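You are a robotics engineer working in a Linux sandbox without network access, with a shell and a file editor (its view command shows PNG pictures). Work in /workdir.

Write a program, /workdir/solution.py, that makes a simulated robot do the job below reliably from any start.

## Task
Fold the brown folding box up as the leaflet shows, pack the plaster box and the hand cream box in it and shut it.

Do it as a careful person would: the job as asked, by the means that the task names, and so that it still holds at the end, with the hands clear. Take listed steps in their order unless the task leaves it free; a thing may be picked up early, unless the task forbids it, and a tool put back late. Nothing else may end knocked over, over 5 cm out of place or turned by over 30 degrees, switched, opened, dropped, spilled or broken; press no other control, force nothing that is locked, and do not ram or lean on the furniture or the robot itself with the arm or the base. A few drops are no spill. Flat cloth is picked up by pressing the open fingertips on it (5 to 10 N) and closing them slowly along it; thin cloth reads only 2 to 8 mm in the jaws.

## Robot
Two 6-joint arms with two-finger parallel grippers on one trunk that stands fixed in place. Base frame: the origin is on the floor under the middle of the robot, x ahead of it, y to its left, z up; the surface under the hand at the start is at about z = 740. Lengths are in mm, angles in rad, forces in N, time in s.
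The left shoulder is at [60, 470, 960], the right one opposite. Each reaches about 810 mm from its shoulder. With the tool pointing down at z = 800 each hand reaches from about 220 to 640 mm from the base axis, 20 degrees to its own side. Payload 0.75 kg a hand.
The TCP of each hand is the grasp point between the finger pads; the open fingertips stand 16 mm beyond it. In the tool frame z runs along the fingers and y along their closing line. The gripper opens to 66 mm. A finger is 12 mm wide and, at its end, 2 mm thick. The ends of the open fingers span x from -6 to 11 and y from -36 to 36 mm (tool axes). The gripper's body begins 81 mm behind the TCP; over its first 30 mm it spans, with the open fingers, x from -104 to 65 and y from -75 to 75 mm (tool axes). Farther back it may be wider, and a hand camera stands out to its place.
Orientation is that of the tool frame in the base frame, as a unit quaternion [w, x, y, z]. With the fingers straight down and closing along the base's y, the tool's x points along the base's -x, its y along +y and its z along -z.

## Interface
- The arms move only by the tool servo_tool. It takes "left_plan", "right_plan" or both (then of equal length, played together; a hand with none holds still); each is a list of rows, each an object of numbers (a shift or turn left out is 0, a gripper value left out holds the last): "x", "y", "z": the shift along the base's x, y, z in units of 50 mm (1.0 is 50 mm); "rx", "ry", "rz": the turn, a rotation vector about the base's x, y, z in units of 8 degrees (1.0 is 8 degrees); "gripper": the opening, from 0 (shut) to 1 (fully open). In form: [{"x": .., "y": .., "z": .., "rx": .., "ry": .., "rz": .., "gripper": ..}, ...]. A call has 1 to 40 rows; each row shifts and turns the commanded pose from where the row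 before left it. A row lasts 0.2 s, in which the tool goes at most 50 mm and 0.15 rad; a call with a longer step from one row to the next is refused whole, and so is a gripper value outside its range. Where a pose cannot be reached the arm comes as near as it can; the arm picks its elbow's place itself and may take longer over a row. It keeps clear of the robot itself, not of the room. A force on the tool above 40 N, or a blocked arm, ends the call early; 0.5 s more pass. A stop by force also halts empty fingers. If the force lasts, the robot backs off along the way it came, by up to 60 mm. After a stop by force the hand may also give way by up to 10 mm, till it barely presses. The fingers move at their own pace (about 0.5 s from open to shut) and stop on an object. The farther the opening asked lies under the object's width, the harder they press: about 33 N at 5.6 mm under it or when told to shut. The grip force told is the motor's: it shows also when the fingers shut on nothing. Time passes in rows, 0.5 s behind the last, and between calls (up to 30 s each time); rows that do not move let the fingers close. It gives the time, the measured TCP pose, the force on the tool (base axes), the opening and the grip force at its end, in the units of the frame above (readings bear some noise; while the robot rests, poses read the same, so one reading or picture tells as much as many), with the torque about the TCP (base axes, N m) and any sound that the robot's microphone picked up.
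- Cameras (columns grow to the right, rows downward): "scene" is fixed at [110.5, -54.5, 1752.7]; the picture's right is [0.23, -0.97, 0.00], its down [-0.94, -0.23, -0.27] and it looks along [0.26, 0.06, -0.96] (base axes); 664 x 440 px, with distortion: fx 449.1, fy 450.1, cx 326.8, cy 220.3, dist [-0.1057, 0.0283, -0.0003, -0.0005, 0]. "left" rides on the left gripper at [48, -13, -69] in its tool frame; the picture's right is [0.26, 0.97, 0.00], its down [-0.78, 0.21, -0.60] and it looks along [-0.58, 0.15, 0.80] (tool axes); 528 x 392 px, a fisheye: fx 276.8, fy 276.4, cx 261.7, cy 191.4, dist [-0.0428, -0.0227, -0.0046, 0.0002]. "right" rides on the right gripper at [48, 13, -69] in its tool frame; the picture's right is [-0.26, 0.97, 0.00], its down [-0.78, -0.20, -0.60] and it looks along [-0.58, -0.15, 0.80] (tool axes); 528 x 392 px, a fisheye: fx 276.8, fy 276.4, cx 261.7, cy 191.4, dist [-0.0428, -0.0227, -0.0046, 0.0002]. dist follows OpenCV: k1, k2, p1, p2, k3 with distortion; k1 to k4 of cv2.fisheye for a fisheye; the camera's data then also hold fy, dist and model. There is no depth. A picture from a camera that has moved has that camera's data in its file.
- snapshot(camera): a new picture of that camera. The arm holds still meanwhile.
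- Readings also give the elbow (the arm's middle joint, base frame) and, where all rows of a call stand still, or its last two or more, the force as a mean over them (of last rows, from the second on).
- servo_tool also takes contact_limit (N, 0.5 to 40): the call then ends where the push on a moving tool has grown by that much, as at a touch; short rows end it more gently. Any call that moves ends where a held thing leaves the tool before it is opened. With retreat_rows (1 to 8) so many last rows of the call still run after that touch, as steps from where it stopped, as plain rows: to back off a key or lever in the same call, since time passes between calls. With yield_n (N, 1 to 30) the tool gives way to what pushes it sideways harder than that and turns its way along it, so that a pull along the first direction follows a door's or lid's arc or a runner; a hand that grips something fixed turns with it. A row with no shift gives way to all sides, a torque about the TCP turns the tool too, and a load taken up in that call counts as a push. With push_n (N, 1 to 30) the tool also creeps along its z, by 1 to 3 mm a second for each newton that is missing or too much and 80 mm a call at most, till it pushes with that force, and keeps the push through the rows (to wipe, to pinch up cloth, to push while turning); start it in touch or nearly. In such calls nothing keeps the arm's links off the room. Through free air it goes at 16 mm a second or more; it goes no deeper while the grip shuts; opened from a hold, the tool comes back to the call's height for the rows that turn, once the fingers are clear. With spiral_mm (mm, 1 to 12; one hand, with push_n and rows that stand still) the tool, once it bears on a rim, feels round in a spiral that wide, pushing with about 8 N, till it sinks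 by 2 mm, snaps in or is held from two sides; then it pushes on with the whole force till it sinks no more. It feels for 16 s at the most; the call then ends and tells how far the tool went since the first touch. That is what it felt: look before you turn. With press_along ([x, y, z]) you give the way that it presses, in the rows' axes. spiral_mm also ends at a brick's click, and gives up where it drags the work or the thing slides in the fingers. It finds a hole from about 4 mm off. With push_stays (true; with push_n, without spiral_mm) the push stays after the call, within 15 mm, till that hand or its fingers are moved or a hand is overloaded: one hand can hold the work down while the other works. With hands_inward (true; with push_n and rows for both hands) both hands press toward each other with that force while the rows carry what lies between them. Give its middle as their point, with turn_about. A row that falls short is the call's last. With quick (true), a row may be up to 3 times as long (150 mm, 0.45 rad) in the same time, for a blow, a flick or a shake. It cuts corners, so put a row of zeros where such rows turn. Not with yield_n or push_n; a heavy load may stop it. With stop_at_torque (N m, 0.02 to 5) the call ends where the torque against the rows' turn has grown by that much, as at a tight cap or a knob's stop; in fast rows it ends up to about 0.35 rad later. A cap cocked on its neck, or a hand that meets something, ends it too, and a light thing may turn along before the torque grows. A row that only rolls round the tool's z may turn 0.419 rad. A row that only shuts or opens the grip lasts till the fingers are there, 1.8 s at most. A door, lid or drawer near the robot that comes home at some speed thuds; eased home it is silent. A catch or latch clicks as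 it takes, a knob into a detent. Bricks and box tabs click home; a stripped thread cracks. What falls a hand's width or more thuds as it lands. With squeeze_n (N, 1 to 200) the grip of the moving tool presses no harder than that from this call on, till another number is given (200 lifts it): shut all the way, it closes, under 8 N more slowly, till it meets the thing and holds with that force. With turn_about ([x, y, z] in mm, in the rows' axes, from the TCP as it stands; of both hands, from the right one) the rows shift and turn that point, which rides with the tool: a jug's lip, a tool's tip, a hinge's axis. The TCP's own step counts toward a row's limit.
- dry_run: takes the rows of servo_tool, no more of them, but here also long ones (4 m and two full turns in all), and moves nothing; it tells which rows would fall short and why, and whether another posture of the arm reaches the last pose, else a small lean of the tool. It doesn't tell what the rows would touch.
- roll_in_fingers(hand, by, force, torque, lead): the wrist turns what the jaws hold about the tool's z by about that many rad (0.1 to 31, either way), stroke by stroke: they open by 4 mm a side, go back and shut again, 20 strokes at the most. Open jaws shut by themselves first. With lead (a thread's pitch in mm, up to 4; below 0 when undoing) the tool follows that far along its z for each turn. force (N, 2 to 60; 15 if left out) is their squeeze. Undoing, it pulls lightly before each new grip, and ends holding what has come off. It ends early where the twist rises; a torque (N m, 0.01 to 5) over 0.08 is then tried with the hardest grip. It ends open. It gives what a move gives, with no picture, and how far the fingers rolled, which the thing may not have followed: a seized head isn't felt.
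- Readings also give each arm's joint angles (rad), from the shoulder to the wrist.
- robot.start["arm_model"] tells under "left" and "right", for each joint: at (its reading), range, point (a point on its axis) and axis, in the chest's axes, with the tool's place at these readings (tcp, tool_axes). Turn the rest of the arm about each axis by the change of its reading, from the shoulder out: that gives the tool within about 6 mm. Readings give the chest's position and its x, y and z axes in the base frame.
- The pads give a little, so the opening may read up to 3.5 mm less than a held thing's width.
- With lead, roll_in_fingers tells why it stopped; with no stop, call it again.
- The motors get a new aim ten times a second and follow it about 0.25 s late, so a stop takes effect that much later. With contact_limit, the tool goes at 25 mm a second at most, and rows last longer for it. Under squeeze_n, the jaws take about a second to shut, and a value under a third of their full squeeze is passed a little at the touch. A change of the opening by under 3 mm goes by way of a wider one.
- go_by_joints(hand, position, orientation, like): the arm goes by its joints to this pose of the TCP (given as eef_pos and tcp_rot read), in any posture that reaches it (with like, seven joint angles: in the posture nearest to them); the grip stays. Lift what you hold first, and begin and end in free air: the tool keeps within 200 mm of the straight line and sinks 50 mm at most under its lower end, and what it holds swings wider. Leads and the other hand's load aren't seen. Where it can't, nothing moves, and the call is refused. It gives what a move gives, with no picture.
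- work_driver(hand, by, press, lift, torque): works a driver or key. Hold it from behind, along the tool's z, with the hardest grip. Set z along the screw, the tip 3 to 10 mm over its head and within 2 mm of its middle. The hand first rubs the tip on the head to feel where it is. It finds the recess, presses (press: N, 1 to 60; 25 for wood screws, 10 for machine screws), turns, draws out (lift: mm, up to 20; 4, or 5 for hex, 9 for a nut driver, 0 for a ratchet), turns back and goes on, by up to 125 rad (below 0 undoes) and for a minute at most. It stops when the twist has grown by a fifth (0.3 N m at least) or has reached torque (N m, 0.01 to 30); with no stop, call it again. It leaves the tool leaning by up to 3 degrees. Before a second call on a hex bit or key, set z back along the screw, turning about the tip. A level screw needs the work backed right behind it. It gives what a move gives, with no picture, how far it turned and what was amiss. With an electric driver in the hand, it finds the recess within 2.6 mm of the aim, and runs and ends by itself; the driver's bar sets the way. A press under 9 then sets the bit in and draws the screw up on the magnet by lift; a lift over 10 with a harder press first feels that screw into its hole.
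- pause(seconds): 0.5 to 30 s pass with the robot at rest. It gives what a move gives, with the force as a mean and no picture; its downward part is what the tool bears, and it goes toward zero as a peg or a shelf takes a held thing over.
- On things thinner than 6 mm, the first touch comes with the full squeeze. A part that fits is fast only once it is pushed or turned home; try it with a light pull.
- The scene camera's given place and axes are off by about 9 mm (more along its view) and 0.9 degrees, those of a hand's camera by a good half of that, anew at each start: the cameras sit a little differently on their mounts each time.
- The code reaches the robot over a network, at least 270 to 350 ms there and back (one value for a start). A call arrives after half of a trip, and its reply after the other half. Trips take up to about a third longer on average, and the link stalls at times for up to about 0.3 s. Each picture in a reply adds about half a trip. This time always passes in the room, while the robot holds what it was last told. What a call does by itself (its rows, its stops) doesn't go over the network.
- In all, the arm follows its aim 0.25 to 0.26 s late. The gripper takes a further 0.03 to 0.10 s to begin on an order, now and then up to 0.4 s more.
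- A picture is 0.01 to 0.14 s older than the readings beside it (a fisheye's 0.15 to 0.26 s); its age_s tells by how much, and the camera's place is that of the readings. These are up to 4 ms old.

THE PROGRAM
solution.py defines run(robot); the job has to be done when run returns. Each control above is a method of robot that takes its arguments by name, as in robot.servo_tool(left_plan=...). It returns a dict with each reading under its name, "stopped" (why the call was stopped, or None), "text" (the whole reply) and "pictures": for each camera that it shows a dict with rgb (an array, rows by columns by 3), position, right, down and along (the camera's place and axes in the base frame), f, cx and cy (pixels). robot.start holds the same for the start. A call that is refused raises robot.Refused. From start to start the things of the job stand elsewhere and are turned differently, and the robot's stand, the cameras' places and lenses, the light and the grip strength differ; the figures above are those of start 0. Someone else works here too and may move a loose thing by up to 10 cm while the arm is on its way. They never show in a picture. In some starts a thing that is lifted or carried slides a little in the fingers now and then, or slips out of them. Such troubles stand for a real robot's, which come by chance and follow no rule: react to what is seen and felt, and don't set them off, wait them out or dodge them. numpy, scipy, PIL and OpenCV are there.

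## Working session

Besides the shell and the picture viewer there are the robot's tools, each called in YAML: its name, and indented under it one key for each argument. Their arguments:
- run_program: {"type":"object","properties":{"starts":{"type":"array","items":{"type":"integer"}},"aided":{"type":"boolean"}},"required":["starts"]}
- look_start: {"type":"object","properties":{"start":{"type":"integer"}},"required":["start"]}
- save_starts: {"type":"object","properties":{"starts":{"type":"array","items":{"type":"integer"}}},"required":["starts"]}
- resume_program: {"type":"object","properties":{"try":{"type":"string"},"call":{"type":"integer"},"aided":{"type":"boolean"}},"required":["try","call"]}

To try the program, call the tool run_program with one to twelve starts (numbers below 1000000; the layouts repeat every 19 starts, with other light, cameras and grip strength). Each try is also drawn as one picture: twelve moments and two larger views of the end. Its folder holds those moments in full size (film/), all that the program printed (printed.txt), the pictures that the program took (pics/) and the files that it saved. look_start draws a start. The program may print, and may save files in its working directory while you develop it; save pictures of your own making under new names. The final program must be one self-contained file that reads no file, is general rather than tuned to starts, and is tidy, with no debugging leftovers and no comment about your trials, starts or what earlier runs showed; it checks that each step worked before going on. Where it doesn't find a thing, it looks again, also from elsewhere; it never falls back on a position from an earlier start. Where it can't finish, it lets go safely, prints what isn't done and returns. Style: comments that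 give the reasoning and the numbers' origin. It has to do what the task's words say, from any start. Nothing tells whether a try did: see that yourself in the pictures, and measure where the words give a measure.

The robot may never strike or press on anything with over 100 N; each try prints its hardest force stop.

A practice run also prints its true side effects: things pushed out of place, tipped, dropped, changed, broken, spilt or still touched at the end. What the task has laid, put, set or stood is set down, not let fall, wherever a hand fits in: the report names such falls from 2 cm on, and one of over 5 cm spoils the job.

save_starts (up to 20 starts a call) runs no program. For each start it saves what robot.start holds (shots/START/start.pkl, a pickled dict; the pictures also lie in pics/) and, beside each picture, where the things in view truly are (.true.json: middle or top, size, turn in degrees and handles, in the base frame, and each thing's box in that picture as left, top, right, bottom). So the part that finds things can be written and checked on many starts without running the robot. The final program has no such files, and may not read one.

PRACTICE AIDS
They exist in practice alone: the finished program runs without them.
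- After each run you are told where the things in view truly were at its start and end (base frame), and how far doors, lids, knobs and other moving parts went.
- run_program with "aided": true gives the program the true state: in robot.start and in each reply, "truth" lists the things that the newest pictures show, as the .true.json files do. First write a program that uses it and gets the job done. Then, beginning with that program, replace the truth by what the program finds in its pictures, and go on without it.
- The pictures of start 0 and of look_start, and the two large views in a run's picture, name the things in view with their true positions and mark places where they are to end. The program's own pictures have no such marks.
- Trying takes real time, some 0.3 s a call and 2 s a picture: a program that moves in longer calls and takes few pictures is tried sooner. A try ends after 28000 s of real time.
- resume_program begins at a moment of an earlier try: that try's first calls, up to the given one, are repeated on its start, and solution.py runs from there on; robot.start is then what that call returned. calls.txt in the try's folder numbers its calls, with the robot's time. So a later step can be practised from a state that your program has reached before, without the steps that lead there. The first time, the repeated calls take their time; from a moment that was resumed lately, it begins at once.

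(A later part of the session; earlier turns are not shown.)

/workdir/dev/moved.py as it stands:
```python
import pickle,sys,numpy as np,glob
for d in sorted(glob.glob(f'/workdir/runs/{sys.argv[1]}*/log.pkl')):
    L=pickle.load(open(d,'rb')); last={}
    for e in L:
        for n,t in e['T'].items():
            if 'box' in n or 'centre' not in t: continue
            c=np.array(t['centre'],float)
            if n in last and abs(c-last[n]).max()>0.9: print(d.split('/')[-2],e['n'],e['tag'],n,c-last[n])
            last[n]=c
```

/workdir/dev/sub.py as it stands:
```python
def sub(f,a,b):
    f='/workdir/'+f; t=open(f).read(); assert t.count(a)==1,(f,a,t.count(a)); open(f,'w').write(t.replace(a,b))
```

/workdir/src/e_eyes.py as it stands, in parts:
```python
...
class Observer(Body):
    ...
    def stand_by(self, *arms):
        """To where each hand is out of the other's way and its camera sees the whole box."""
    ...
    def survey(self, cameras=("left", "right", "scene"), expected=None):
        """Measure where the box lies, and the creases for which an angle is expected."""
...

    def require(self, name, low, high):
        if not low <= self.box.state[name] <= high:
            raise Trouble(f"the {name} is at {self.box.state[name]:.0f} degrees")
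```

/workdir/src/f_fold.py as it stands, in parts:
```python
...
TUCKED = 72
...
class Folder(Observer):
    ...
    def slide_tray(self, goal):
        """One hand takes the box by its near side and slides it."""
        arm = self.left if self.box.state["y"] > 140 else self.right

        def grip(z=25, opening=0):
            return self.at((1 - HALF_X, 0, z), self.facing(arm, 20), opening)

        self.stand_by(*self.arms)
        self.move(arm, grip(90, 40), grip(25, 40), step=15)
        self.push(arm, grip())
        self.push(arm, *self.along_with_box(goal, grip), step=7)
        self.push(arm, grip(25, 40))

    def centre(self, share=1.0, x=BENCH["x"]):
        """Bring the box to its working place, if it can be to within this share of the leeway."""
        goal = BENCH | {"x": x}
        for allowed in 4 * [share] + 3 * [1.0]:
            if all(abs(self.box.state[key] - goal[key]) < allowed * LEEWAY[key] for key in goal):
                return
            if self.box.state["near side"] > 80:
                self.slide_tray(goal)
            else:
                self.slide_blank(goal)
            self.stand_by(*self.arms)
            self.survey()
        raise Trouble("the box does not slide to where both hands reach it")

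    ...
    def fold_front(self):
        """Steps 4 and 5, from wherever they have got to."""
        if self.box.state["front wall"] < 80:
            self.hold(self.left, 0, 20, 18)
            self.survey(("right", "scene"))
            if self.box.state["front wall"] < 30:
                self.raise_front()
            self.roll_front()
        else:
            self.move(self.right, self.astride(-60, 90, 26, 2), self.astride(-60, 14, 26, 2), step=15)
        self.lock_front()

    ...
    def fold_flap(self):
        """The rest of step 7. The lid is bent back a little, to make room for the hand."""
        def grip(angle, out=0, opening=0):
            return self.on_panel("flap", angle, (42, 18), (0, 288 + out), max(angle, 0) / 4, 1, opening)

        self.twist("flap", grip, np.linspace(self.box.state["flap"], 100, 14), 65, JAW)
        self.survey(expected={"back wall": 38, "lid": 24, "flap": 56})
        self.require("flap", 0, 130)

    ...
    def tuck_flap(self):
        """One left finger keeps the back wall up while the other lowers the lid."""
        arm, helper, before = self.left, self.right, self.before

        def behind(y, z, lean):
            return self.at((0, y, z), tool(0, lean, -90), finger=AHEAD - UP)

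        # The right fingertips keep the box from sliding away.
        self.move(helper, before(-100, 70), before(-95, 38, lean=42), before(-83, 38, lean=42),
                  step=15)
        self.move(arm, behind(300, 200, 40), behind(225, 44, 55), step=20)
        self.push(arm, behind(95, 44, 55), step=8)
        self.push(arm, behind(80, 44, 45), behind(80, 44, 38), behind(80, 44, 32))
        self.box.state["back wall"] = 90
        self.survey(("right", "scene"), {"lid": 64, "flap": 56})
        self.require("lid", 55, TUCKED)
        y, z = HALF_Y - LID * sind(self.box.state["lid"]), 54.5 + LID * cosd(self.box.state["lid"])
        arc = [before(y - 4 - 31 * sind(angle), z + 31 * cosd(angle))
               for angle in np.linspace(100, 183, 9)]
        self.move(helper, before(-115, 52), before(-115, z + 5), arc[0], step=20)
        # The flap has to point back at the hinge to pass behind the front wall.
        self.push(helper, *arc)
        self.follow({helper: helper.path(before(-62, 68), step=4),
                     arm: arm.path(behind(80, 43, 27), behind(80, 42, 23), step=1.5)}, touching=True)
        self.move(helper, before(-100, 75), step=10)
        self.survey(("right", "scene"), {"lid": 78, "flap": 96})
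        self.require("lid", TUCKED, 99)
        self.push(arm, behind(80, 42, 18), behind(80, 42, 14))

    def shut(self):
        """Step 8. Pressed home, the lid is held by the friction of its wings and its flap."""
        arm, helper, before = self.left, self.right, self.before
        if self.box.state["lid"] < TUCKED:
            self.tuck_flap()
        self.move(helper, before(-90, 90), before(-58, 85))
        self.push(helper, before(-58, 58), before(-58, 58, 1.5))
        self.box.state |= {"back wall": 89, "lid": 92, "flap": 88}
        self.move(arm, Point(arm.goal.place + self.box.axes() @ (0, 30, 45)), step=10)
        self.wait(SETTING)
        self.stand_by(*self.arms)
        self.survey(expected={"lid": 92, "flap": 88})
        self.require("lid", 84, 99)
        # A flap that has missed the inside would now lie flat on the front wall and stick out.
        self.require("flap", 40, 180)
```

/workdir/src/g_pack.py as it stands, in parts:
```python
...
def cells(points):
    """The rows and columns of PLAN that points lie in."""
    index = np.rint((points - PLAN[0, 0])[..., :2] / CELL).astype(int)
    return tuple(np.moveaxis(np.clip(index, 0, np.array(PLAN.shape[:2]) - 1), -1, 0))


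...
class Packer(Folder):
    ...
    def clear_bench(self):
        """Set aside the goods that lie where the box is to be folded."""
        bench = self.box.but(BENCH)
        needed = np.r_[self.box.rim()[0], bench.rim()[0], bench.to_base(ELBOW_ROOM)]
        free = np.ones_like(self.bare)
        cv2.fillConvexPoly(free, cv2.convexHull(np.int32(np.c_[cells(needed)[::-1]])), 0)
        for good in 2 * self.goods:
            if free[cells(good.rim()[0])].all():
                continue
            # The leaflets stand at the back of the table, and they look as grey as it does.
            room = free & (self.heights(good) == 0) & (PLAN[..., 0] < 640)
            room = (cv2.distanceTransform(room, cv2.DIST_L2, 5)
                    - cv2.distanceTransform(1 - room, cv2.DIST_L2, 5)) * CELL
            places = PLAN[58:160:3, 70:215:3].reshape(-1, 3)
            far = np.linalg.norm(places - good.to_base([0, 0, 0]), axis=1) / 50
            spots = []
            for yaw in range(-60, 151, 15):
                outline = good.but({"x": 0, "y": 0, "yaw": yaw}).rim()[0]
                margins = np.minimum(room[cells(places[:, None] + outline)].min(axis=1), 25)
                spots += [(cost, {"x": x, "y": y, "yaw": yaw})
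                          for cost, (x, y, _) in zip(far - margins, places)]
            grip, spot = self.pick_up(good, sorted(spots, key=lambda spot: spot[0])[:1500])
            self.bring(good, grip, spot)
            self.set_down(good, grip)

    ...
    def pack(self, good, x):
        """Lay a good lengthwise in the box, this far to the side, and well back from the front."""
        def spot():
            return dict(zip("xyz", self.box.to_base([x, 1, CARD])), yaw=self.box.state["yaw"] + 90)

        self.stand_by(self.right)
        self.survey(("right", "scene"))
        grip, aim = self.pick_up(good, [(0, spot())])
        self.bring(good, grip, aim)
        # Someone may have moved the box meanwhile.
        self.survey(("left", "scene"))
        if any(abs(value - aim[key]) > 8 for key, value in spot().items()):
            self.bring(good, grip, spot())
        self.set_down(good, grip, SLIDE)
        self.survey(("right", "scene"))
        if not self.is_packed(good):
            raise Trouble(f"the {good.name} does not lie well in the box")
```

```bash
cd /workdir/dev; python3 - <<'E'
from sub import sub
f='src/f_fold.py'
sub('src/e_eyes.py','def require(self, name, low, high):','def require(self, name, low, high=180):')
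sub(f,'"lid", TUCKED, 99)','"lid", TUCKED)')
sub(f,'"lid", 84, 99)','"lid", 84)')
sub(f,'"flap", 40, 180)','"flap", 40)')
sub(f,'"flap", 0, 130)','"flap", 0)')
f='src/g_pack.py'
sub(f,'''        self.stand_by(self.right)
        self.survey(("right", "scene"))
''','''        self.stand_by(*self.arms)
        self.survey()
''')
sub(f,'''        self.survey(("right", "scene"))
        if not self.is_packed''','''        self.survey()
        if not self.is_packed''')
sub(f,'''        for good in 2 * self.goods:
            if free[cells(good.rim()[0])].all():
''','''        # On a crowded table a corner may have to stay in that room, so the second round asks less.
        for share, good in itertools.product((1, 0.9), self.goods):
            if free[cells(good.rim()[0])].mean() >= share:
''')
E
cd ..; cp tmp/sol_full.py solution.py
```

```text
(no output)
```

run_program:
  starts: [314,100,101,102,103,104,105,106,107,108,109,110]
  aided: true

```text
start 314: the program ran to its end; ended at 1017 s after 429 calls; force stops 0; side effects: none; picture: runs/095_start314/film.png
truly, at the start (base frame, mm): brown folding box middle [427.0, 254.0, 741.0], turned -21.0 degrees; plaster box middle [455.0, -29.0, 751.0], turned 104.0 degrees; brown folding box inside top [427.0, 255.0, 743.0], turned -21.0 degrees; hand cream box middle [352.0, -82.0, 753.0], turned 105.0 degrees; brown folding box back wall middle [463.0, 350.0, 741.0], turned to -0.0 degrees (shut 90.0, open 0.0); brown folding box left back ear middle [357.0, 390.0, 741.0], turned to 0.0 degrees (shut 90.0, open 0.0); brown folding box left side middle [321.0, 294.0, 741.0], turned to -0.0 degrees (shut 90.0, open 0.0); brown folding box right back ear middle [569.0, 309.0, 741.0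], turned to 0.0 degrees (shut 90.0, open 0.0); brown folding box right side middle [532.0, 213.0, 741.0], turned to -0.0 degrees (shut 90.0, open 0.0); yellow-taped parcel middle [338.0, -235.0, 761.0], turned -93.0 degrees; brown folding box lid middle [498.0, 442.0, 741.0], turned to 0.0 degrees (shut 90.0, open 0.0); brown folding box front wall middle [390.0, 157.0, 741.0], turned to -0.0 degrees (shut 90.0, open 0.0); brown folding box left lid wing middle [404.0, 481.0, 741.0], turned to 0.0 degrees (shut 90.0, open 0.0); brown folding box inner wall middle [369.0, 102.0, 741.0], turned to -0.0 degrees (shut 90.0, open 0.0); brown folding box left front ear middle [284.0, 198.0, 741.0], turned to -0.0 degrees (shut 90.0, open 0.0); brown folding box wall top middle [379.0, 129.0, 741.0], turned to -0.0 degrees (shut 90.0, open 0.0)
truly, at the end (base frame, mm): brown folding box wall top middle [396.0, 1.0, 795.0], turned to 83.3 degrees (shut 90.0, open 0.0); brown folding box front wall middle [396.0, -2.0, 768.0], turned to 89.5 degrees (shut 90.0, open 0.0); brown folding box inner wall middle [396.0, 5.0, 769.0], turned to 95.9 degrees (shut 90.0, open 0.0); brown folding box back wall middle [388.0, 152.0, 768.0], turned to 87.7 degrees (shut 90.0, open 0.0); brown folding box lid flap middle [396.0, 10.0, 769.0], turned to 86.0 degrees (shut 90.0, open 0.0); brown folding box lid middle [392.0, 82.0, 793.0], turned to 93.8 degrees (shut 90.0, open 0.0); brown folding box right lid wing middle [473.0, 84.0, 772.0], turned to 92.8 degrees (shut 90.0, open 0.0); brown folding box right side middle [478.0, 80.0, 768.0], turned to 90.1 degrees (shut 90.0, open 0.0); brown folding box left side middle [306.0, 70.0, 768.0], turned to 90.1 degrees (shut 90.0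, open 0.0); yellow-taped parcel middle [338.0, -235.0, 761.0], turned -93.0 degrees; orange-taped parcel middle [338.0, -328.0, 766.0], turned -87.0 degrees; purple-taped parcel middle [338.0, -421.0, 763.0], turned -91.0 degrees; leaflet middle [751.0, 366.0, 873.0], turned -101.0 degrees; route basket middle [515.0, -421.0, 787.0], turned -90.0 degrees
truly, parts that move: brown folding box back wall turns from 90 (shut) to 0 (open) degrees: -0 at the start, -1.7 to 90.5 on the way, 87.7 at the end; brown folding box left back ear turns from 90 (shut) to 0 (open) degrees: 0 at the start, -66.3 to 148.9 on the way, 89.5 at the end; brown folding box left side turns from 90 (shut) to 0 (open) degrees: -0 at the start, -0 to 159.7 on the way, 90.1 at the end; brown folding box right back ear turns from 90 (shut) to 0 (open) degrees: 0 at the start, -72.5 to 149.4 on the way, 89.5 at the end; brown folding box right side turns from 90 (shut) to 0 (open) degrees: -0 at the start, -0 to 160.6 on the way, 90.1 at the end; brown folding box lid turns from 90 (shut) to 0 (open) degrees: 0 at the start, -0.5 to 93.8 on the way, 93.8 at the end; brown folding box front wall turns from 90 (shut) to 0 (open) degrees: -0 at the start, -0 to 90.5 on the way, 89.5 at the end; brown folding box left lid wing turns from 90 (shut) to 0 (open) degrees: 0 at the start, 0 to 156 on the way, 92.6 at the end

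start 100: the program ran to its end; ended at 1056 s after 424 calls; force stops 1, the hardest at 40 N; side effects: none; picture: runs/095_start100/film.png
truly, at the start (base frame, mm): brown folding box middle [391.0, 131.0, 741.0], turned 18.0 degrees; plaster box middle [535.0, -159.0, 751.0], turned 93.0 degrees; brown folding box inside top [390.0, 133.0, 743.0], turned 18.0 degrees; hand cream box middle [371.0, -178.0, 753.0], turned 66.0 degrees; brown folding box left front ear middle [314.0, -1.0, 741.0], turned to -0.0 degrees (shut 90.0, open 0.0); brown folding box inner wall middle [440.0, -23.0, 741.0], turned to -0.0 degrees (shut 90.0, open 0.0); yellow-taped parcel middle [338.0, -335.0, 761.0], turned -93.0 degrees; brown folding box wall top middle [431.0, 5.0, 741.0], turned to -0.0 degrees (shut 90.0, open 0.0); brown folding box front wall middle [422.0, 33.0, 741.0], turned to -0.0 degrees (shut 90.0, open 0.0); brown folding box left side middle [283.0, 97.0, 741.0], turned to -0.0 degrees (shut 90.0, open 0.0); brown folding box left back ear middle [252.0, 195.0, 741.0], turned to 0.0 degrees (shut 90.0, open 0.0); brown folding box back wall middle [359.0, 230.0, 741.0], turned to -0.0 degrees (shut 90.0, open 0.0); brown folding box right side middle [499.0, 166.0, 741.0], turned to -0.0 degrees (shut 90.0, open 0.0); brown folding box left lid wing middle [231.0, 295.0, 741.0], turned to 0.0 degrees (shut 90.0, open 0.0); brown folding box lid middle [330.0, 323.0, 741.0], turned to 0.0 degrees (shut 90.0, open 0.0); orange-taped parcel middle [338.0, -428.0, 766.0], turned -87.0 degrees
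truly, at the end (base frame, mm): brown folding box wall top middle [386.0, -9.0, 794.0], turned to 94.8 degrees (shut 90.0, open 0.0); brown folding box back wall middle [379.0, 142.0, 768.0], turned to 87.7 degrees (shut 90.0, open 0.0); brown folding box front wall middle [386.0, -12.0, 768.0], turned to 89.5 degrees (shut 90.0, open 0.0); brown folding box inner wall middle [386.0, -5.0, 768.0], turned to 84.4 degrees (shut 90.0, open 0.0); brown folding box lid flap middle [385.0, -1.0, 767.0], turned to 85.5 degrees (shut 90.0, open 0.0); brown folding box lid middle [382.0, 71.0, 792.0], turned to 94.3 degrees (shut 90.0, open 0.0); brown folding box left lid wing middle [301.0, 65.0, 772.0], turned to 92.9 degrees (shut 90.0, open 0.0); brown folding box right lid wing middle [464.0, 72.0, 772.0], turned to 92.1 degrees (shut 90.0, open 0.0); brown folding box left side middle [296.0, 60.0, 768.0], turned to 90.3 degrees (shut 90.0, open 0.0); brown folding box right side middle [469.0, 68.0, 768.0], turned to 90.3 degrees (shut 90.0, open 0.0); yellow-taped parcel middle [338.0, -335.0, 761.0], turned -93.0 degrees; leaflet middle [713.0, 250.0, 873.0], turned -86.0 degrees; orange-taped parcel middle [338.0, -428.0, 766.0], turned -87.0 degrees
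truly, parts that move: brown folding box left front ear turns from 90 (shut) to 0 (open) degrees: -0 at the start, -77.5 to 147.4 on the way, 89.6 at the end; brown folding box inner wall turns from 90 (shut) to 0 (open) degrees: -0 at the start, -1.8 to 109.1 on the way, 84.4 at the end; brown folding box wall top turns from 90 (shut) to 0 (open) degrees: -0 at the start, -0.1 to 97.6 on the way, 94.8 at the end; brown folding box front wall turns from 90 (shut) to 0 (open) degrees: -0 at the start, -0 to 90.5 on the way, 89.5 at the end; brown folding box left side turns from 90 (shut) to 0 (open) degrees: -0 at the start, -0 to 160.7 on the way, 90.3 at the end; brown folding box left back ear turns from 90 (shut) to 0 (open) degrees: 0 at the start, -70.7 to 149.8 on the way, 89.5 at the end; brown folding box back wall turns from 90 (shut) to 0 (open) degrees: -0 at the start, -1.6 to 90.5 on the way, 87.7 at the end; brown folding box right side turns from 90 (shut) to 0 (open) degrees: -0 at the start, -0 to 160.5 on the way, 90.3 at the end
Trying to raise the near side: stopped in row 4 (right hand): the force on the tool passed its limit at 40 N (the readings are from after the stop); the commanded pose is now the measured one.

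start 101: the program ran to its end; ended at 1004 s after 401 calls; force stops 0; side effects: none; picture: runs/095_start101/film.png
truly, at the start (base frame, mm): brown folding box middle [412.0, 75.0, 741.0], turned 28.0 degrees; plaster box middle [567.0, -120.0, 751.0], turned -144.0 degrees; brown folding box inside top [412.0, 77.0, 743.0], turned 28.0 degrees; hand cream box middle [478.0, -262.0, 753.0], turned 107.0 degrees; brown folding box back wall middle [364.0, 167.0, 741.0], turned to -0.0 degrees (shut 90.0, open 0.0); brown folding box left back ear middle [265.0, 113.0, 741.0], turned to 0.0 degrees (shut 90.0, open 0.0); brown folding box left side middle [312.0, 23.0, 741.0], turned to -0.0 degrees (shut 90.0, open 0.0); brown folding box lid middle [319.0, 253.0, 741.0], turned to -0.0 degrees (shut 90.0, open 0.0); brown folding box left lid wing middle [227.0, 209.0, 741.0], turned to 0.0 degrees (shut 90.0, open 0.0); brown folding box right back ear middle [465.0, 219.0, 741.0], turned to 0.0 degrees (shut 90.0, open 0.0); brown folding box front wall middle [461.0, -16.0, 741.0], turned to -0.0 degrees (shut 90.0, open 0.0); brown folding box right side middle [513.0, 128.0, 741.0], turned to -0.0 degrees (shut 90.0, open 0.0); brown folding box left front ear middle [360.0, -68.0, 741.0], turned to -0.0 degrees (shut 90.0, open 0.0); brown folding box wall top middle [475.0, -42.0, 741.0], turned to -0.0 degrees (shut 90.0, open 0.0); brown folding box right lid wing middle [408.0, 304.0, 741.0], turned to 0.0 degrees (shut 90.0, open 0.0); brown folding box inner wall middle [488.0, -68.0, 741.0], turned to -0.0 degrees (shut 90.0, open 0.0)
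truly, at the end (base frame, mm): brown folding box wall top middle [391.0, 4.0, 795.0], turned to 88.1 degrees (shut 90.0, open 0.0); brown folding box front wall middle [391.0, 1.0, 768.0], turned to 89.5 degrees (shut 90.0, open 0.0); brown folding box back wall middle [387.0, 155.0, 768.0], turned to 87.8 degrees (shut 90.0, open 0.0); brown folding box inner wall middle [391.0, 8.0, 769.0], turned to 91.1 degrees (shut 90.0, open 0.0); brown folding box lid flap middle [391.0, 12.0, 767.0], turned to 85.2 degrees (shut 90.0, open 0.0); brown folding box lid middle [389.0, 85.0, 792.0], turned to 94.5 degrees (shut 90.0, open 0.0); brown folding box left lid wing middle [307.0, 80.0, 771.0], turned to 89.9 degrees (shut 90.0, open 0.0); brown folding box right lid wing middle [470.0, 84.0, 771.0], turned to 92.2 degrees (shut 90.0, open 0.0); brown folding box left side middle [303.0, 75.0, 768.0], turned to 90.1 degrees (shut 90.0, open 0.0); brown folding box right side middle [476.0, 80.0, 768.0], turned to 90.1 degrees (shut 90.0, open 0.0); leaflet middle [731.0, 191.0, 873.0], turned -90.0 degrees; yellow-taped parcel middle [338.0, -385.0, 761.0], turned -93.0 degrees; green face cloth middle [458.0, 583.0, 758.0], its own corners [[379.0, 585.0, 745.0], [461.0, 515.0, 743.0], [606.0, 630.0, 743.0], [356.0, 632.0, 743.0]], 39% lying open; orange-taped parcel middle [338.0, -478.0, 766.0], turned -87.0 degrees
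truly, parts that move: brown folding box back wall turns from 90 (shut) to 0 (open) degrees: -0 at the start, -1.6 to 90.5 on the way, 87.8 at the end; brown folding box left back ear turns from 90 (shut) to 0 (open) degrees: 0 at the start, -70.9 to 150.1 on the way, 89.5 at the end; brown folding box left side turns from 90 (shut) to 0 (open) degrees: -0 at the start, -0 to 160.3 on the way, 90.1 at the end; brown folding box lid turns from 90 (shut) to 0 (open) degrees: -0 at the start, -0.5 to 94.5 on the way, 94.5 at the end; brown folding box left lid wing turns from 90 (shut) to 0 (open) degrees: 0 at the start, 0 to 151.1 on the way, 89.9 at the end; brown folding box right back ear turns from 90 (shut) to 0 (open) degrees: 0 at the start, -73 to 151 on the way, 89.5 at the end; brown folding box front wall turns from 90 (shut) to 0 (open) degrees: -0 at the start, -0 to 90.5 on the way, 89.5 at the end; brown folding box right side turns from 90 (shut) to 0 (open) degrees: -0 at the start, -0 to 160.7 on the way, 90.1 at the end

start 102: the program ran to its end; ended at 961 s after 389 calls; force stops 0; side effects: none; picture: runs/095_start102/film.png
truly, at the start (base frame, mm): brown folding box middle [423.0, -5.0, 741.0], turned -16.0 degrees; plaster box middle [566.0, -283.0, 751.0], turned -97.0 degrees; brown folding box inside top [424.0, -4.0, 743.0], turned -16.0 degrees; hand cream box middle [392.0, -302.0, 753.0], turned 133.0 degrees; brown folding box left side middle [314.0, 26.0, 741.0], turned to -0.0 degrees (shut 90.0, open 0.0); yellow-taped parcel middle [338.0, -435.0, 761.0], turned -93.0 degrees; brown folding box left back ear middle [343.0, 124.0, 741.0], turned to 0.0 degrees (shut 90.0, open 0.0); brown folding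 box back wall middle [452.0, 94.0, 741.0], turned to -0.0 degrees (shut 90.0, open 0.0); brown folding box left front ear middle [286.0, -73.0, 741.0], turned to -0.0 degrees (shut 90.0, open 0.0); brown folding box front wall middle [395.0, -105.0, 741.0], turned to -0.0 degrees (shut 90.0, open 0.0); orange-taped parcel middle [338.0, -528.0, 766.0], turned -87.0 degrees; brown folding box wall top middle [387.0, -133.0, 741.0], turned to -0.0 degrees (shut 90.0, open 0.0); brown folding box left lid wing middle [381.0, 219.0, 741.0], turned to 0.0 degrees (shut 90.0, open 0.0); brown folding box right side middle [532.0, -36.0, 741.0], turned to -0.0 degrees (shut 90.0, open 0.0); brown folding box inner wall middle [379.0, -162.0, 741.0], turned to -0.0 degrees (shut 90.0, open 0.0); brown folding box lid middle [479.0, 188.0, 741.0], turned to 0.0 degrees (shut 90.0, open 0.0)
truly, at the end (base frame, mm): brown folding box wall top middle [394.0, -12.0, 794.0], turned to 94.8 degrees (shut 90.0, open 0.0); brown folding box front wall middle [394.0, -16.0, 768.0], turned to 89.5 degrees (shut 90.0, open 0.0); brown folding box back wall middle [390.0, 139.0, 768.0], turned to 87.7 degrees (shut 90.0, open 0.0); brown folding box inner wall middle [394.0, -9.0, 768.0], turned to 84.4 degrees (shut 90.0, open 0.0); brown folding box lid flap middle [394.0, -4.0, 767.0], turned to 85.5 degrees (shut 90.0, open 0.0); brown folding box lid middle [392.0, 68.0, 792.0], turned to 94.2 degrees (shut 90.0, open 0.0); brown folding box right lid wing middle [473.0, 68.0, 772.0], turned to 92.8 degrees (shut 90.0, open 0.0); brown folding box left lid wing middle [311.0, 63.0, 772.0], turned to 92.6 degrees (shut 90.0, open 0.0); brown folding box left side middle [306.0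, 59.0, 768.0], turned to 90.1 degrees (shut 90.0, open 0.0); brown folding box right side middle [479.0, 64.0, 768.0], turned to 90.2 degrees (shut 90.0, open 0.0); green face cloth middle [458.0, 533.0, 758.0], its own corners [[379.0, 535.0, 745.0], [461.0, 465.0, 743.0], [606.0, 580.0, 743.0], [356.0, 582.0, 743.0]], 39% lying open; leaflet middle [763.0, 76.0, 873.0], turned -101.0 degrees; yellow-taped parcel middle [338.0, -435.0, 761.0], turned -93.0 degrees
truly, parts that move: brown folding box left side turns from 90 (shut) to 0 (open) degrees: -0 at the start, -0 to 160.6 on the way, 90.1 at the end; brown folding box left back ear turns from 90 (shut) to 0 (open) degrees: 0 at the start, -72 to 149.6 on the way, 89.5 at the end; brown folding box back wall turns from 90 (shut) to 0 (open) degrees: -0 at the start, -1.6 to 90.5 on the way, 87.7 at the end; brown folding box left front ear turns from 90 (shut) to 0 (open) degrees: -0 at the start, -77.4 to 150.2 on the way, 89.6 at the end; brown folding box front wall turns from 90 (shut) to 0 (open) degrees: -0 at the start, -0 to 90.5 on the way, 89.5 at the end; brown folding box wall top turns from 90 (shut) to 0 (open) degrees: -0 at the start, -0.2 to 97.6 on the way, 94.8 at the end; brown folding box left lid wing turns from 90 (shut) to 0 (open) degrees: 0 at the start, 0 to 155.9 on the way, 92.6 at the end; brown folding box right side turns from 90 (shut) to 0 (open) degrees: -0 at the start, -0 to 160.7 on the way, 90.2 at the end

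start 103: the program ran to its end; ended at 990 s after 406 calls; force stops 0; side effects: none; picture: runs/095_start103/film.png
truly, at the start (base frame, mm): brown folding box middle [420.0, 134.0, 741.0], turned -33.0 degrees; plaster box middle [509.0, -188.0, 751.0], turned -29.0 degrees; brown folding box inside top [421.0, 135.0, 743.0], turned -33.0 degrees; hand cream box middle [346.0, -104.0, 753.0], turned 2.0 degrees; brown folding box inner wall middle [332.0, -3.0, 741.0], turned to -0.0 degrees (shut 90.0, open 0.0); brown folding box left side middle [325.0, 195.0, 741.0], turned to -0.0 degrees (shut 90.0, open 0.0); brown folding box left front ear middle [270.0, 108.0, 741.0], turned to -0.0 degrees (shut 90.0, open 0.0); brown folding box wall top middle [348.0, 22.0, 741.0], turned to -0.0 degrees (shut 90.0, open 0.0); yellow-taped parcel middle [338.0, -335.0, 761.0], turned -93.0 degrees; brown folding box front wall middle [364.0, 47.0, 741.0], turned to -0.0 degrees (shut 90.0, open 0.0); brown folding box right front ear middle [460.0, -13.0, 741.0], turned to -0.0 degrees (shut 90.0, open 0.0); brown folding box left back ear middle [380.0, 281.0, 741.0], turned to 0.0 degrees (shut 90.0, open 0.0); brown folding box back wall middle [476.0, 221.0, 741.0], turned to -0.0 degrees (shut 90.0, open 0.0); brown folding box right side middle [515.0, 73.0, 741.0], turned to -0.0 degrees (shut 90.0, open 0.0); orange-taped parcel middle [338.0, -428.0, 766.0], turned -87.0 degrees; brown folding box left lid wing middle [444.0, 361.0, 741.0], turned to 0.0 degrees (shut 90.0, open 0.0)
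truly, at the end (base frame, mm): brown folding box wall top middle [389.0, 0.0, 795.0], turned to 82.7 degrees (shut 90.0, open 0.0); brown folding box back wall middle [385.0, 152.0, 768.0], turned to 87.7 degrees (shut 90.0, open 0.0); brown folding box front wall middle [389.0, -3.0, 768.0], turned to 89.5 degrees (shut 90.0, open 0.0); brown folding box inner wall middle [389.0, 4.0, 769.0], turned to 96.4 degrees (shut 90.0, open 0.0); brown folding box lid flap middle [388.0, 9.0, 769.0], turned to 86.0 degrees (shut 90.0, open 0.0); brown folding box lid middle [386.0, 81.0, 793.0], turned to 93.8 degrees (shut 90.0, open 0.0); brown folding box right lid wing middle [468.0, 80.0, 772.0], turned to 92.7 degrees (shut 90.0, open 0.0); brown folding box left lid wing middle [306.0, 76.0, 772.0], turned to 92.8 degrees (shut 90.0, open 0.0); brown folding box left side middle [300.0, 72.0, 768.0], turned to 89.5 degrees (shut 90.0, open 0.0); brown folding box right side middle [473.0, 76.0, 768.0], turned to 89.5 degrees (shut 90.0, open 0.0); yellow-taped parcel middle [338.0, -335.0, 761.0], turned -93.0 degrees; orange-taped parcel middle [338.0, -428.0, 766.0], turned -87.0 degrees; leaflet middle [772.0, 113.0, 873.0], turned -90.0 degrees
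truly, parts that move: brown folding box inner wall turns from 90 (shut) to 0 (open) degrees: -0 at the start, -0.7 to 105.4 on the way, 96.4 at the end; brown folding box left side turns from 90 (shut) to 0 (open) degrees: -0 at the start, -0 to 160.6 on the way, 89.5 at the end; brown folding box left front ear turns from 90 (shut) to 0 (open) degrees: -0 at the start, -77.4 to 149.8 on the way, 89.6 at the end; brown folding box wall top turns from 90 (shut) to 0 (open) degrees: -0 at the start, -0.4 to 97.3 on the way, 82.7 at the end; brown folding box front wall turns from 90 (shut) to 0 (open) degrees: -0 at the start, -0 to 90.5 on the way, 89.5 at the end; brown folding box right front ear turns from 90 (shut) to 0 (open) degrees: -0 at the start, -76.6 to 151.8 on the way, 89.6 at the end; brown folding box left back ear turns from 90 (shut) to 0 (open) degrees: 0 at the start, -71.2 to 150 on the way, 89.5 at the end; brown folding box back wall turns from 90 (shut) to 0 (open) degrees: -0 at the start, -1.6 to 90.5 on the way, 87.7 at the end

start 104: the program ran to its end; ended at 1021 s after 412 calls; force stops 1, the hardest at 40 N; side effects: none; picture: runs/095_start104/film.png
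truly, at the start (base frame, mm): brown folding box middle [422.0, 66.0, 741.0], turned 4.0 degrees; plaster box middle [495.0, -320.0, 751.0], turned -171.0 degrees; brown folding box inside top [422.0, 68.0, 743.0], turned 4.0 degrees; hand cream box middle [576.0, -211.0, 753.0], turned 147.0 degrees; brown folding box left side middle [309.0, 59.0, 741.0], turned to -0.0 degrees (shut 90.0, open 0.0); brown folding box left back ear middle [302.0, 161.0, 741.0], turned to 0.0 degrees (shut 90.0, open 0.0); brown folding box left front ear middle [316.0, -44.0, 741.0], turned to -0.0 degrees (shut 90.0, open 0.0); brown folding box back wall middle [415.0, 169.0, 741.0], turned to -0.0 degrees (shut 90.0, open 0.0); brown folding box front wall middle [428.0, -37.0, 741.0], turned to -0.0 degrees (shut 90.0, open 0.0); yellow-taped parcel middle [388.0, -435.0, 761.0], turned -93.0 degrees; brown folding box wall top middle [430.0, -67.0, 741.0], turned to -0.0 degrees (shut 90.0, open 0.0); brown folding box inner wall middle [432.0, -96.0, 741.0], turned to -0.0 degrees (shut 90.0, open 0.0); brown folding box right side middle [535.0, 73.0, 741.0], turned to -0.0 degrees (shut 90.0, open 0.0); brown folding box left lid wing middle [307.0, 263.0, 741.0], turned to 0.0 degrees (shut 90.0, open 0.0); brown folding box right back ear middle [528.0, 175.0, 741.0], turned to 0.0 degrees (shut 90.0, open 0.0); brown folding box lid middle [409.0, 267.0, 741.0], turned to 0.0 degrees (shut 90.0, open 0.0)
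truly, at the end (base frame, mm): brown folding box wall top middle [390.0, -14.0, 794.0], turned to 94.8 degrees (shut 90.0, open 0.0); brown folding box front wall middle [390.0, -17.0, 768.0], turned to 89.5 degrees (shut 90.0, open 0.0); brown folding box back wall middle [382.0, 137.0, 768.0], turned to 87.8 degrees (shut 90.0, open 0.0); brown folding box inner wall middle [390.0, -10.0, 768.0], turned to 84.4 degrees (shut 90.0, open 0.0); brown folding box lid flap middle [390.0, -6.0, 766.0], turned to 84.9 degrees (shut 90.0, open 0.0); brown folding box lid middle [386.0, 66.0, 791.0], turned to 94.8 degrees (shut 90.0, open 0.0); brown folding box right lid wing middle [467.0, 68.0, 771.0], turned to 92.8 degrees (shut 90.0, open 0.0); brown folding box right side middle [473.0, 64.0, 768.0], turned to 89.8 degrees (shut 90.0, open 0.0); brown folding box left side middle [300.0, 55.0, 768.0], turned to 90.0 degrees (shut 90.0, open 0.0); leaflet middle [765.0, 157.0, 873.0], turned -93.0 degrees; yellow-taped parcel middle [388.0, -435.0, 761.0], turned -93.0 degrees; green face cloth middle [508.0, 533.0, 758.0], its own corners [[429.0, 535.0, 745.0], [511.0, 465.0, 743.0], [656.0, 580.0, 743.0], [406.0, 582.0, 743.0]], 39% lying open
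truly, parts that move: brown folding box left side turns from 90 (shut) to 0 (open) degrees: -0 at the start, -0 to 160.8 on the way, 90 at the end; brown folding box left back ear turns from 90 (shut) to 0 (open) degrees: 0 at the start, -73.2 to 151.2 on the way, 89.5 at the end; brown folding box left front ear turns from 90 (shut) to 0 (open) degrees: -0 at the start, -77.9 to 149.1 on the way, 89.6 at the end; brown folding box back wall turns from 90 (shut) to 0 (open) degrees: -0 at the start, -1.7 to 90.5 on the way, 87.8 at the end; brown folding box front wall turns from 90 (shut) to 0 (open) degrees: -0 at the start, -0 to 90.6 on the way, 89.5 at the end; brown folding box wall top turns from 90 (shut) to 0 (open) degrees: -0 at the start, -0.1 to 97.6 on the way, 94.8 at the end; brown folding box inner wall turns from 90 (shut) to 0 (open) degrees: -0 at the start, -3.1 to 104.4 on the way, 84.4 at the end; brown folding box right side turns from 90 (shut) to 0 (open) degrees: -0 at the start, -0 to 160.4 on the way, 89.8 at the end
Trying to raise the near side: stopped in row 3 (right hand): the force on the tool passed its limit at 40 N (the readings are from after the stop); the commanded pose is now the measured one.

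start 105: the program ran to its end; ended at 1022 s after 420 calls; force stops 0; side effects: none; picture: runs/095_start105/film.png
truly, at the start (base frame, mm): brown folding box middle [427.0, 254.0, 741.0], turned -21.0 degrees; plaster box middle [455.0, -29.0, 751.0], turned 104.0 degrees; brown folding box inside top [427.0, 255.0, 743.0], turned -21.0 degrees; hand cream box middle [352.0, -82.0, 753.0], turned 105.0 degrees; brown folding box left side middle [321.0, 294.0, 741.0], turned to -0.0 degrees (shut 90.0, open 0.0); brown folding box front wall middle [390.0, 157.0, 741.0], turned to -0.0 degrees (shut 90.0, open 0.0); brown folding box back wall middle [463.0, 350.0, 741.0], turned to -0.0 degrees (shut 90.0, open 0.0); brown folding box wall top middle [379.0, 129.0, 741.0], turned to -0.0 degrees (shut 90.0, open 0.0); brown folding box right side middle [532.0, 213.0, 741.0], turned to -0.0 degrees (shut 90.0, open 0.0); brown folding box left front ear middle [285.0, 198.0, 741.0], turned to -0.0 degrees (shut 90.0, open 0.0); brown folding box left back ear middle [357.0, 390.0, 741.0], turned to 0.0 degrees (shut 90.0, open 0.0); brown folding box inner wall middle [369.0, 102.0, 741.0], turned to -0.0 degrees (shut 90.0, open 0.0); brown folding box right front ear middle [496.0, 117.0, 741.0], turned to -0.0 degrees (shut 90.0, open 0.0); brown folding box right back ear middle [569.0, 309.0, 741.0], turned to 0.0 degrees (shut 90.0, open 0.0); yellow-taped parcel middle [338.0, -235.0, 761.0], turned -93.0 degrees; brown folding box lid middle [498.0, 442.0, 741.0], turned to 0.0 degrees (shut 90.0, open 0.0)
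truly, at the end (base frame, mm): brown folding box wall top middle [401.0, 9.0, 795.0], turned to 81.7 degrees (shut 90.0, open 0.0); brown folding box front wall middle [401.0, 6.0, 768.0], turned to 89.5 degrees (shut 90.0, open 0.0); brown folding box back wall middle [395.0, 160.0, 768.0], turned to 87.7 degrees (shut 90.0, open 0.0); brown folding box inner wall middle [401.0, 13.0, 769.0], turned to 97.5 degrees (shut 90.0, open 0.0); brown folding box lid flap middle [401.0, 17.0, 769.0], turned to 86.3 degrees (shut 90.0, open 0.0); brown folding box lid middle [398.0, 90.0, 793.0], turned to 93.5 degrees (shut 90.0, open 0.0); brown folding box right lid wing middle [479.0, 90.0, 773.0], turned to 92.7 degrees (shut 90.0, open 0.0); brown folding box right side middle [484.0, 86.0, 768.0], turned to 90.2 degrees (shut 90.0, open 0.0); brown folding box left side middle [312.0, 79.0, 768.0], turned to 90.1 degrees (shut 90.0, open 0.0); yellow-taped parcel middle [338.0, -235.0, 761.0], turned -93.0 degrees; orange-taped parcel middle [338.0, -328.0, 766.0], turned -87.0 degrees; leaflet middle [751.0, 366.0, 873.0], turned -101.0 degrees; purple-taped parcel middle [338.0, -421.0, 763.0], turned -91.0 degrees; route basket middle [518.0, -428.0, 787.0], turned -90.0 degrees
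truly, parts that move: brown folding box left side turns from 90 (shut) to 0 (open) degrees: -0 at the start, -0 to 160.5 on the way, 90.1 at the end; brown folding box front wall turns from 90 (shut) to 0 (open) degrees: -0 at the start, -0 to 90.5 on the way, 89.5 at the end; brown folding box back wall turns from 90 (shut) to 0 (open) degrees: -0 at the start, -1.6 to 90.5 on the way, 87.7 at the end; brown folding box wall top turns from 90 (shut) to 0 (open) degrees: -0 at the start, -0.7 to 97.5 on the way, 81.7 at the end; brown folding box right side turns from 90 (shut) to 0 (open) degrees: -0 at the start, -0 to 160 on the way, 90.2 at the end; brown folding box left front ear turns from 90 (shut) to 0 (open) degrees: -0 at the start, -76.9 to 149.2 on the way, 89.6 at the end; brown folding box left back ear turns from 90 (shut) to 0 (open) degrees: 0 at the start, -70.6 to 149.5 on the way, 89.5 at the end; brown folding box inner wall turns from 90 (shut) to 0 (open) degrees: -0 at the start, -1.4 to 108.2 on the way, 97.5 at the end

start 106: the program ran to its end; ended at 1029 s after 432 calls; force stops 0; side effects: none; picture: runs/095_start106/film.png
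truly, at the start (base frame, mm): brown folding box middle [403.0, 169.0, 741.0], turned 10.0 degrees; plaster box middle [488.0, -129.0, 751.0], turned 141.0 degrees; brown folding box inside top [403.0, 171.0, 743.0], turned 10.0 degrees; hand cream box middle [372.0, -137.0, 753.0], turned -65.0 degrees; green-taped parcel middle [338.0, -707.0, 768.0], turned -89.0 degrees; red-taped parcel middle [338.0, -614.0, 765.0], turned -88.0 degrees; purple-taped parcel middle [338.0, -521.0, 763.0], turned -91.0 degrees; route basket middle [515.0, -520.0, 787.0], turned -90.0 degrees; brown folding box left side middle [292.0, 150.0, 741.0], turned to -0.0 degrees (shut 90.0, open 0.0); orange-taped parcel middle [338.0, -428.0, 766.0], turned -87.0 degrees; brown folding box left back ear middle [274.0, 251.0, 741.0], turned to 0.0 degrees (shut 90.0, open 0.0); brown folding box back wall middle [385.0, 271.0, 741.0], turned to -0.0 degrees (shut 90.0, open 0.0); brown folding box left front ear middle [309.0, 49.0, 741.0], turned to -0.0 degrees (shut 90.0, open 0.0); brown folding box front wall middle [421.0, 68.0, 741.0], turned to -0.0 degrees (shut 90.0, open 0.0); brown folding box left lid wing middle [267.0, 353.0, 741.0], turned to 0.0 degrees (shut 90.0, open 0.0); brown folding box wall top middle [426.0, 38.0, 741.0], turned to -0.0 degrees (shut 90.0, open 0.0)
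truly, at the end (base frame, mm): brown folding box wall top middle [388.0, 1.0, 795.0], turned to 82.3 degrees (shut 90.0, open 0.0); brown folding box back wall middle [382.0, 152.0, 768.0], turned to 87.7 degrees (shut 90.0, open 0.0); brown folding box front wall middle [388.0, -2.0, 768.0], turned to 89.5 degrees (shut 90.0, open 0.0); brown folding box inner wall middle [387.0, 5.0, 769.0], turned to 96.9 degrees (shut 90.0, open 0.0); brown folding box lid flap middle [387.0, 9.0, 768.0], turned to 85.8 degrees (shut 90.0, open 0.0); brown folding box lid middle [385.0, 81.0, 792.0], turned to 94.0 degrees (shut 90.0, open 0.0); brown folding box left lid wing middle [304.0, 76.0, 772.0], turned to 92.1 degrees (shut 90.0, open 0.0); brown folding box right lid wing middle [466.0, 82.0, 772.0], turned to 91.9 degrees (shut 90.0, open 0.0); brown folding box left side middle [299.0, 71.0, 768.0], turned to 90.1 degrees (shut 90.0, open 0.0); brown folding box right side middle [471.0, 77.0, 768.0], turned to 90.2 degrees (shut 90.0, open 0.0); yellow-taped parcel middle [338.0, -335.0, 761.0], turned -93.0 degrees; leaflet middle [688.0, 86.0, 873.0], turned -95.0 degrees; orange-taped parcel middle [338.0, -428.0, 766.0], turned -87.0 degrees
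truly, parts that move: brown folding box left side turns from 90 (shut) to 0 (open) degrees: -0 at the start, -0 to 160.5 on the way, 90.1 at the end; brown folding box left back ear turns from 90 (shut) to 0 (open) degrees: 0 at the start, -71.1 to 151.5 on the way, 89.5 at the end; brown folding box back wall turns from 90 (shut) to 0 (open) degrees: -0 at the start, -1.7 to 90.5 on the way, 87.7 at the end; brown folding box left front ear turns from 90 (shut) to 0 (open) degrees: -0 at the start, -77 to 148.6 on the way, 89.6 at the end; brown folding box front wall turns from 90 (shut) to 0 (open) degrees: -0 at the start, -0 to 90.5 on the way, 89.5 at the end; brown folding box left lid wing turns from 90 (shut) to 0 (open) degrees: 0 at the start, -0.3 to 155.3 on the way, 92.1 at the end; brown folding box wall top turns from 90 (shut) to 0 (open) degrees: -0 at the start, -0.4 to 97.6 on the way, 82.3 at the end; brown folding box lid flap turns from 90 (shut) to 0 (open) degrees: 0 at the start, -67.4 to 116.6 on the way, 85.8 at the end

start 107: the program ran to its end; ended at 1032 s after 420 calls; force stops 0; side effects: none; picture: runs/095_start107/film.png
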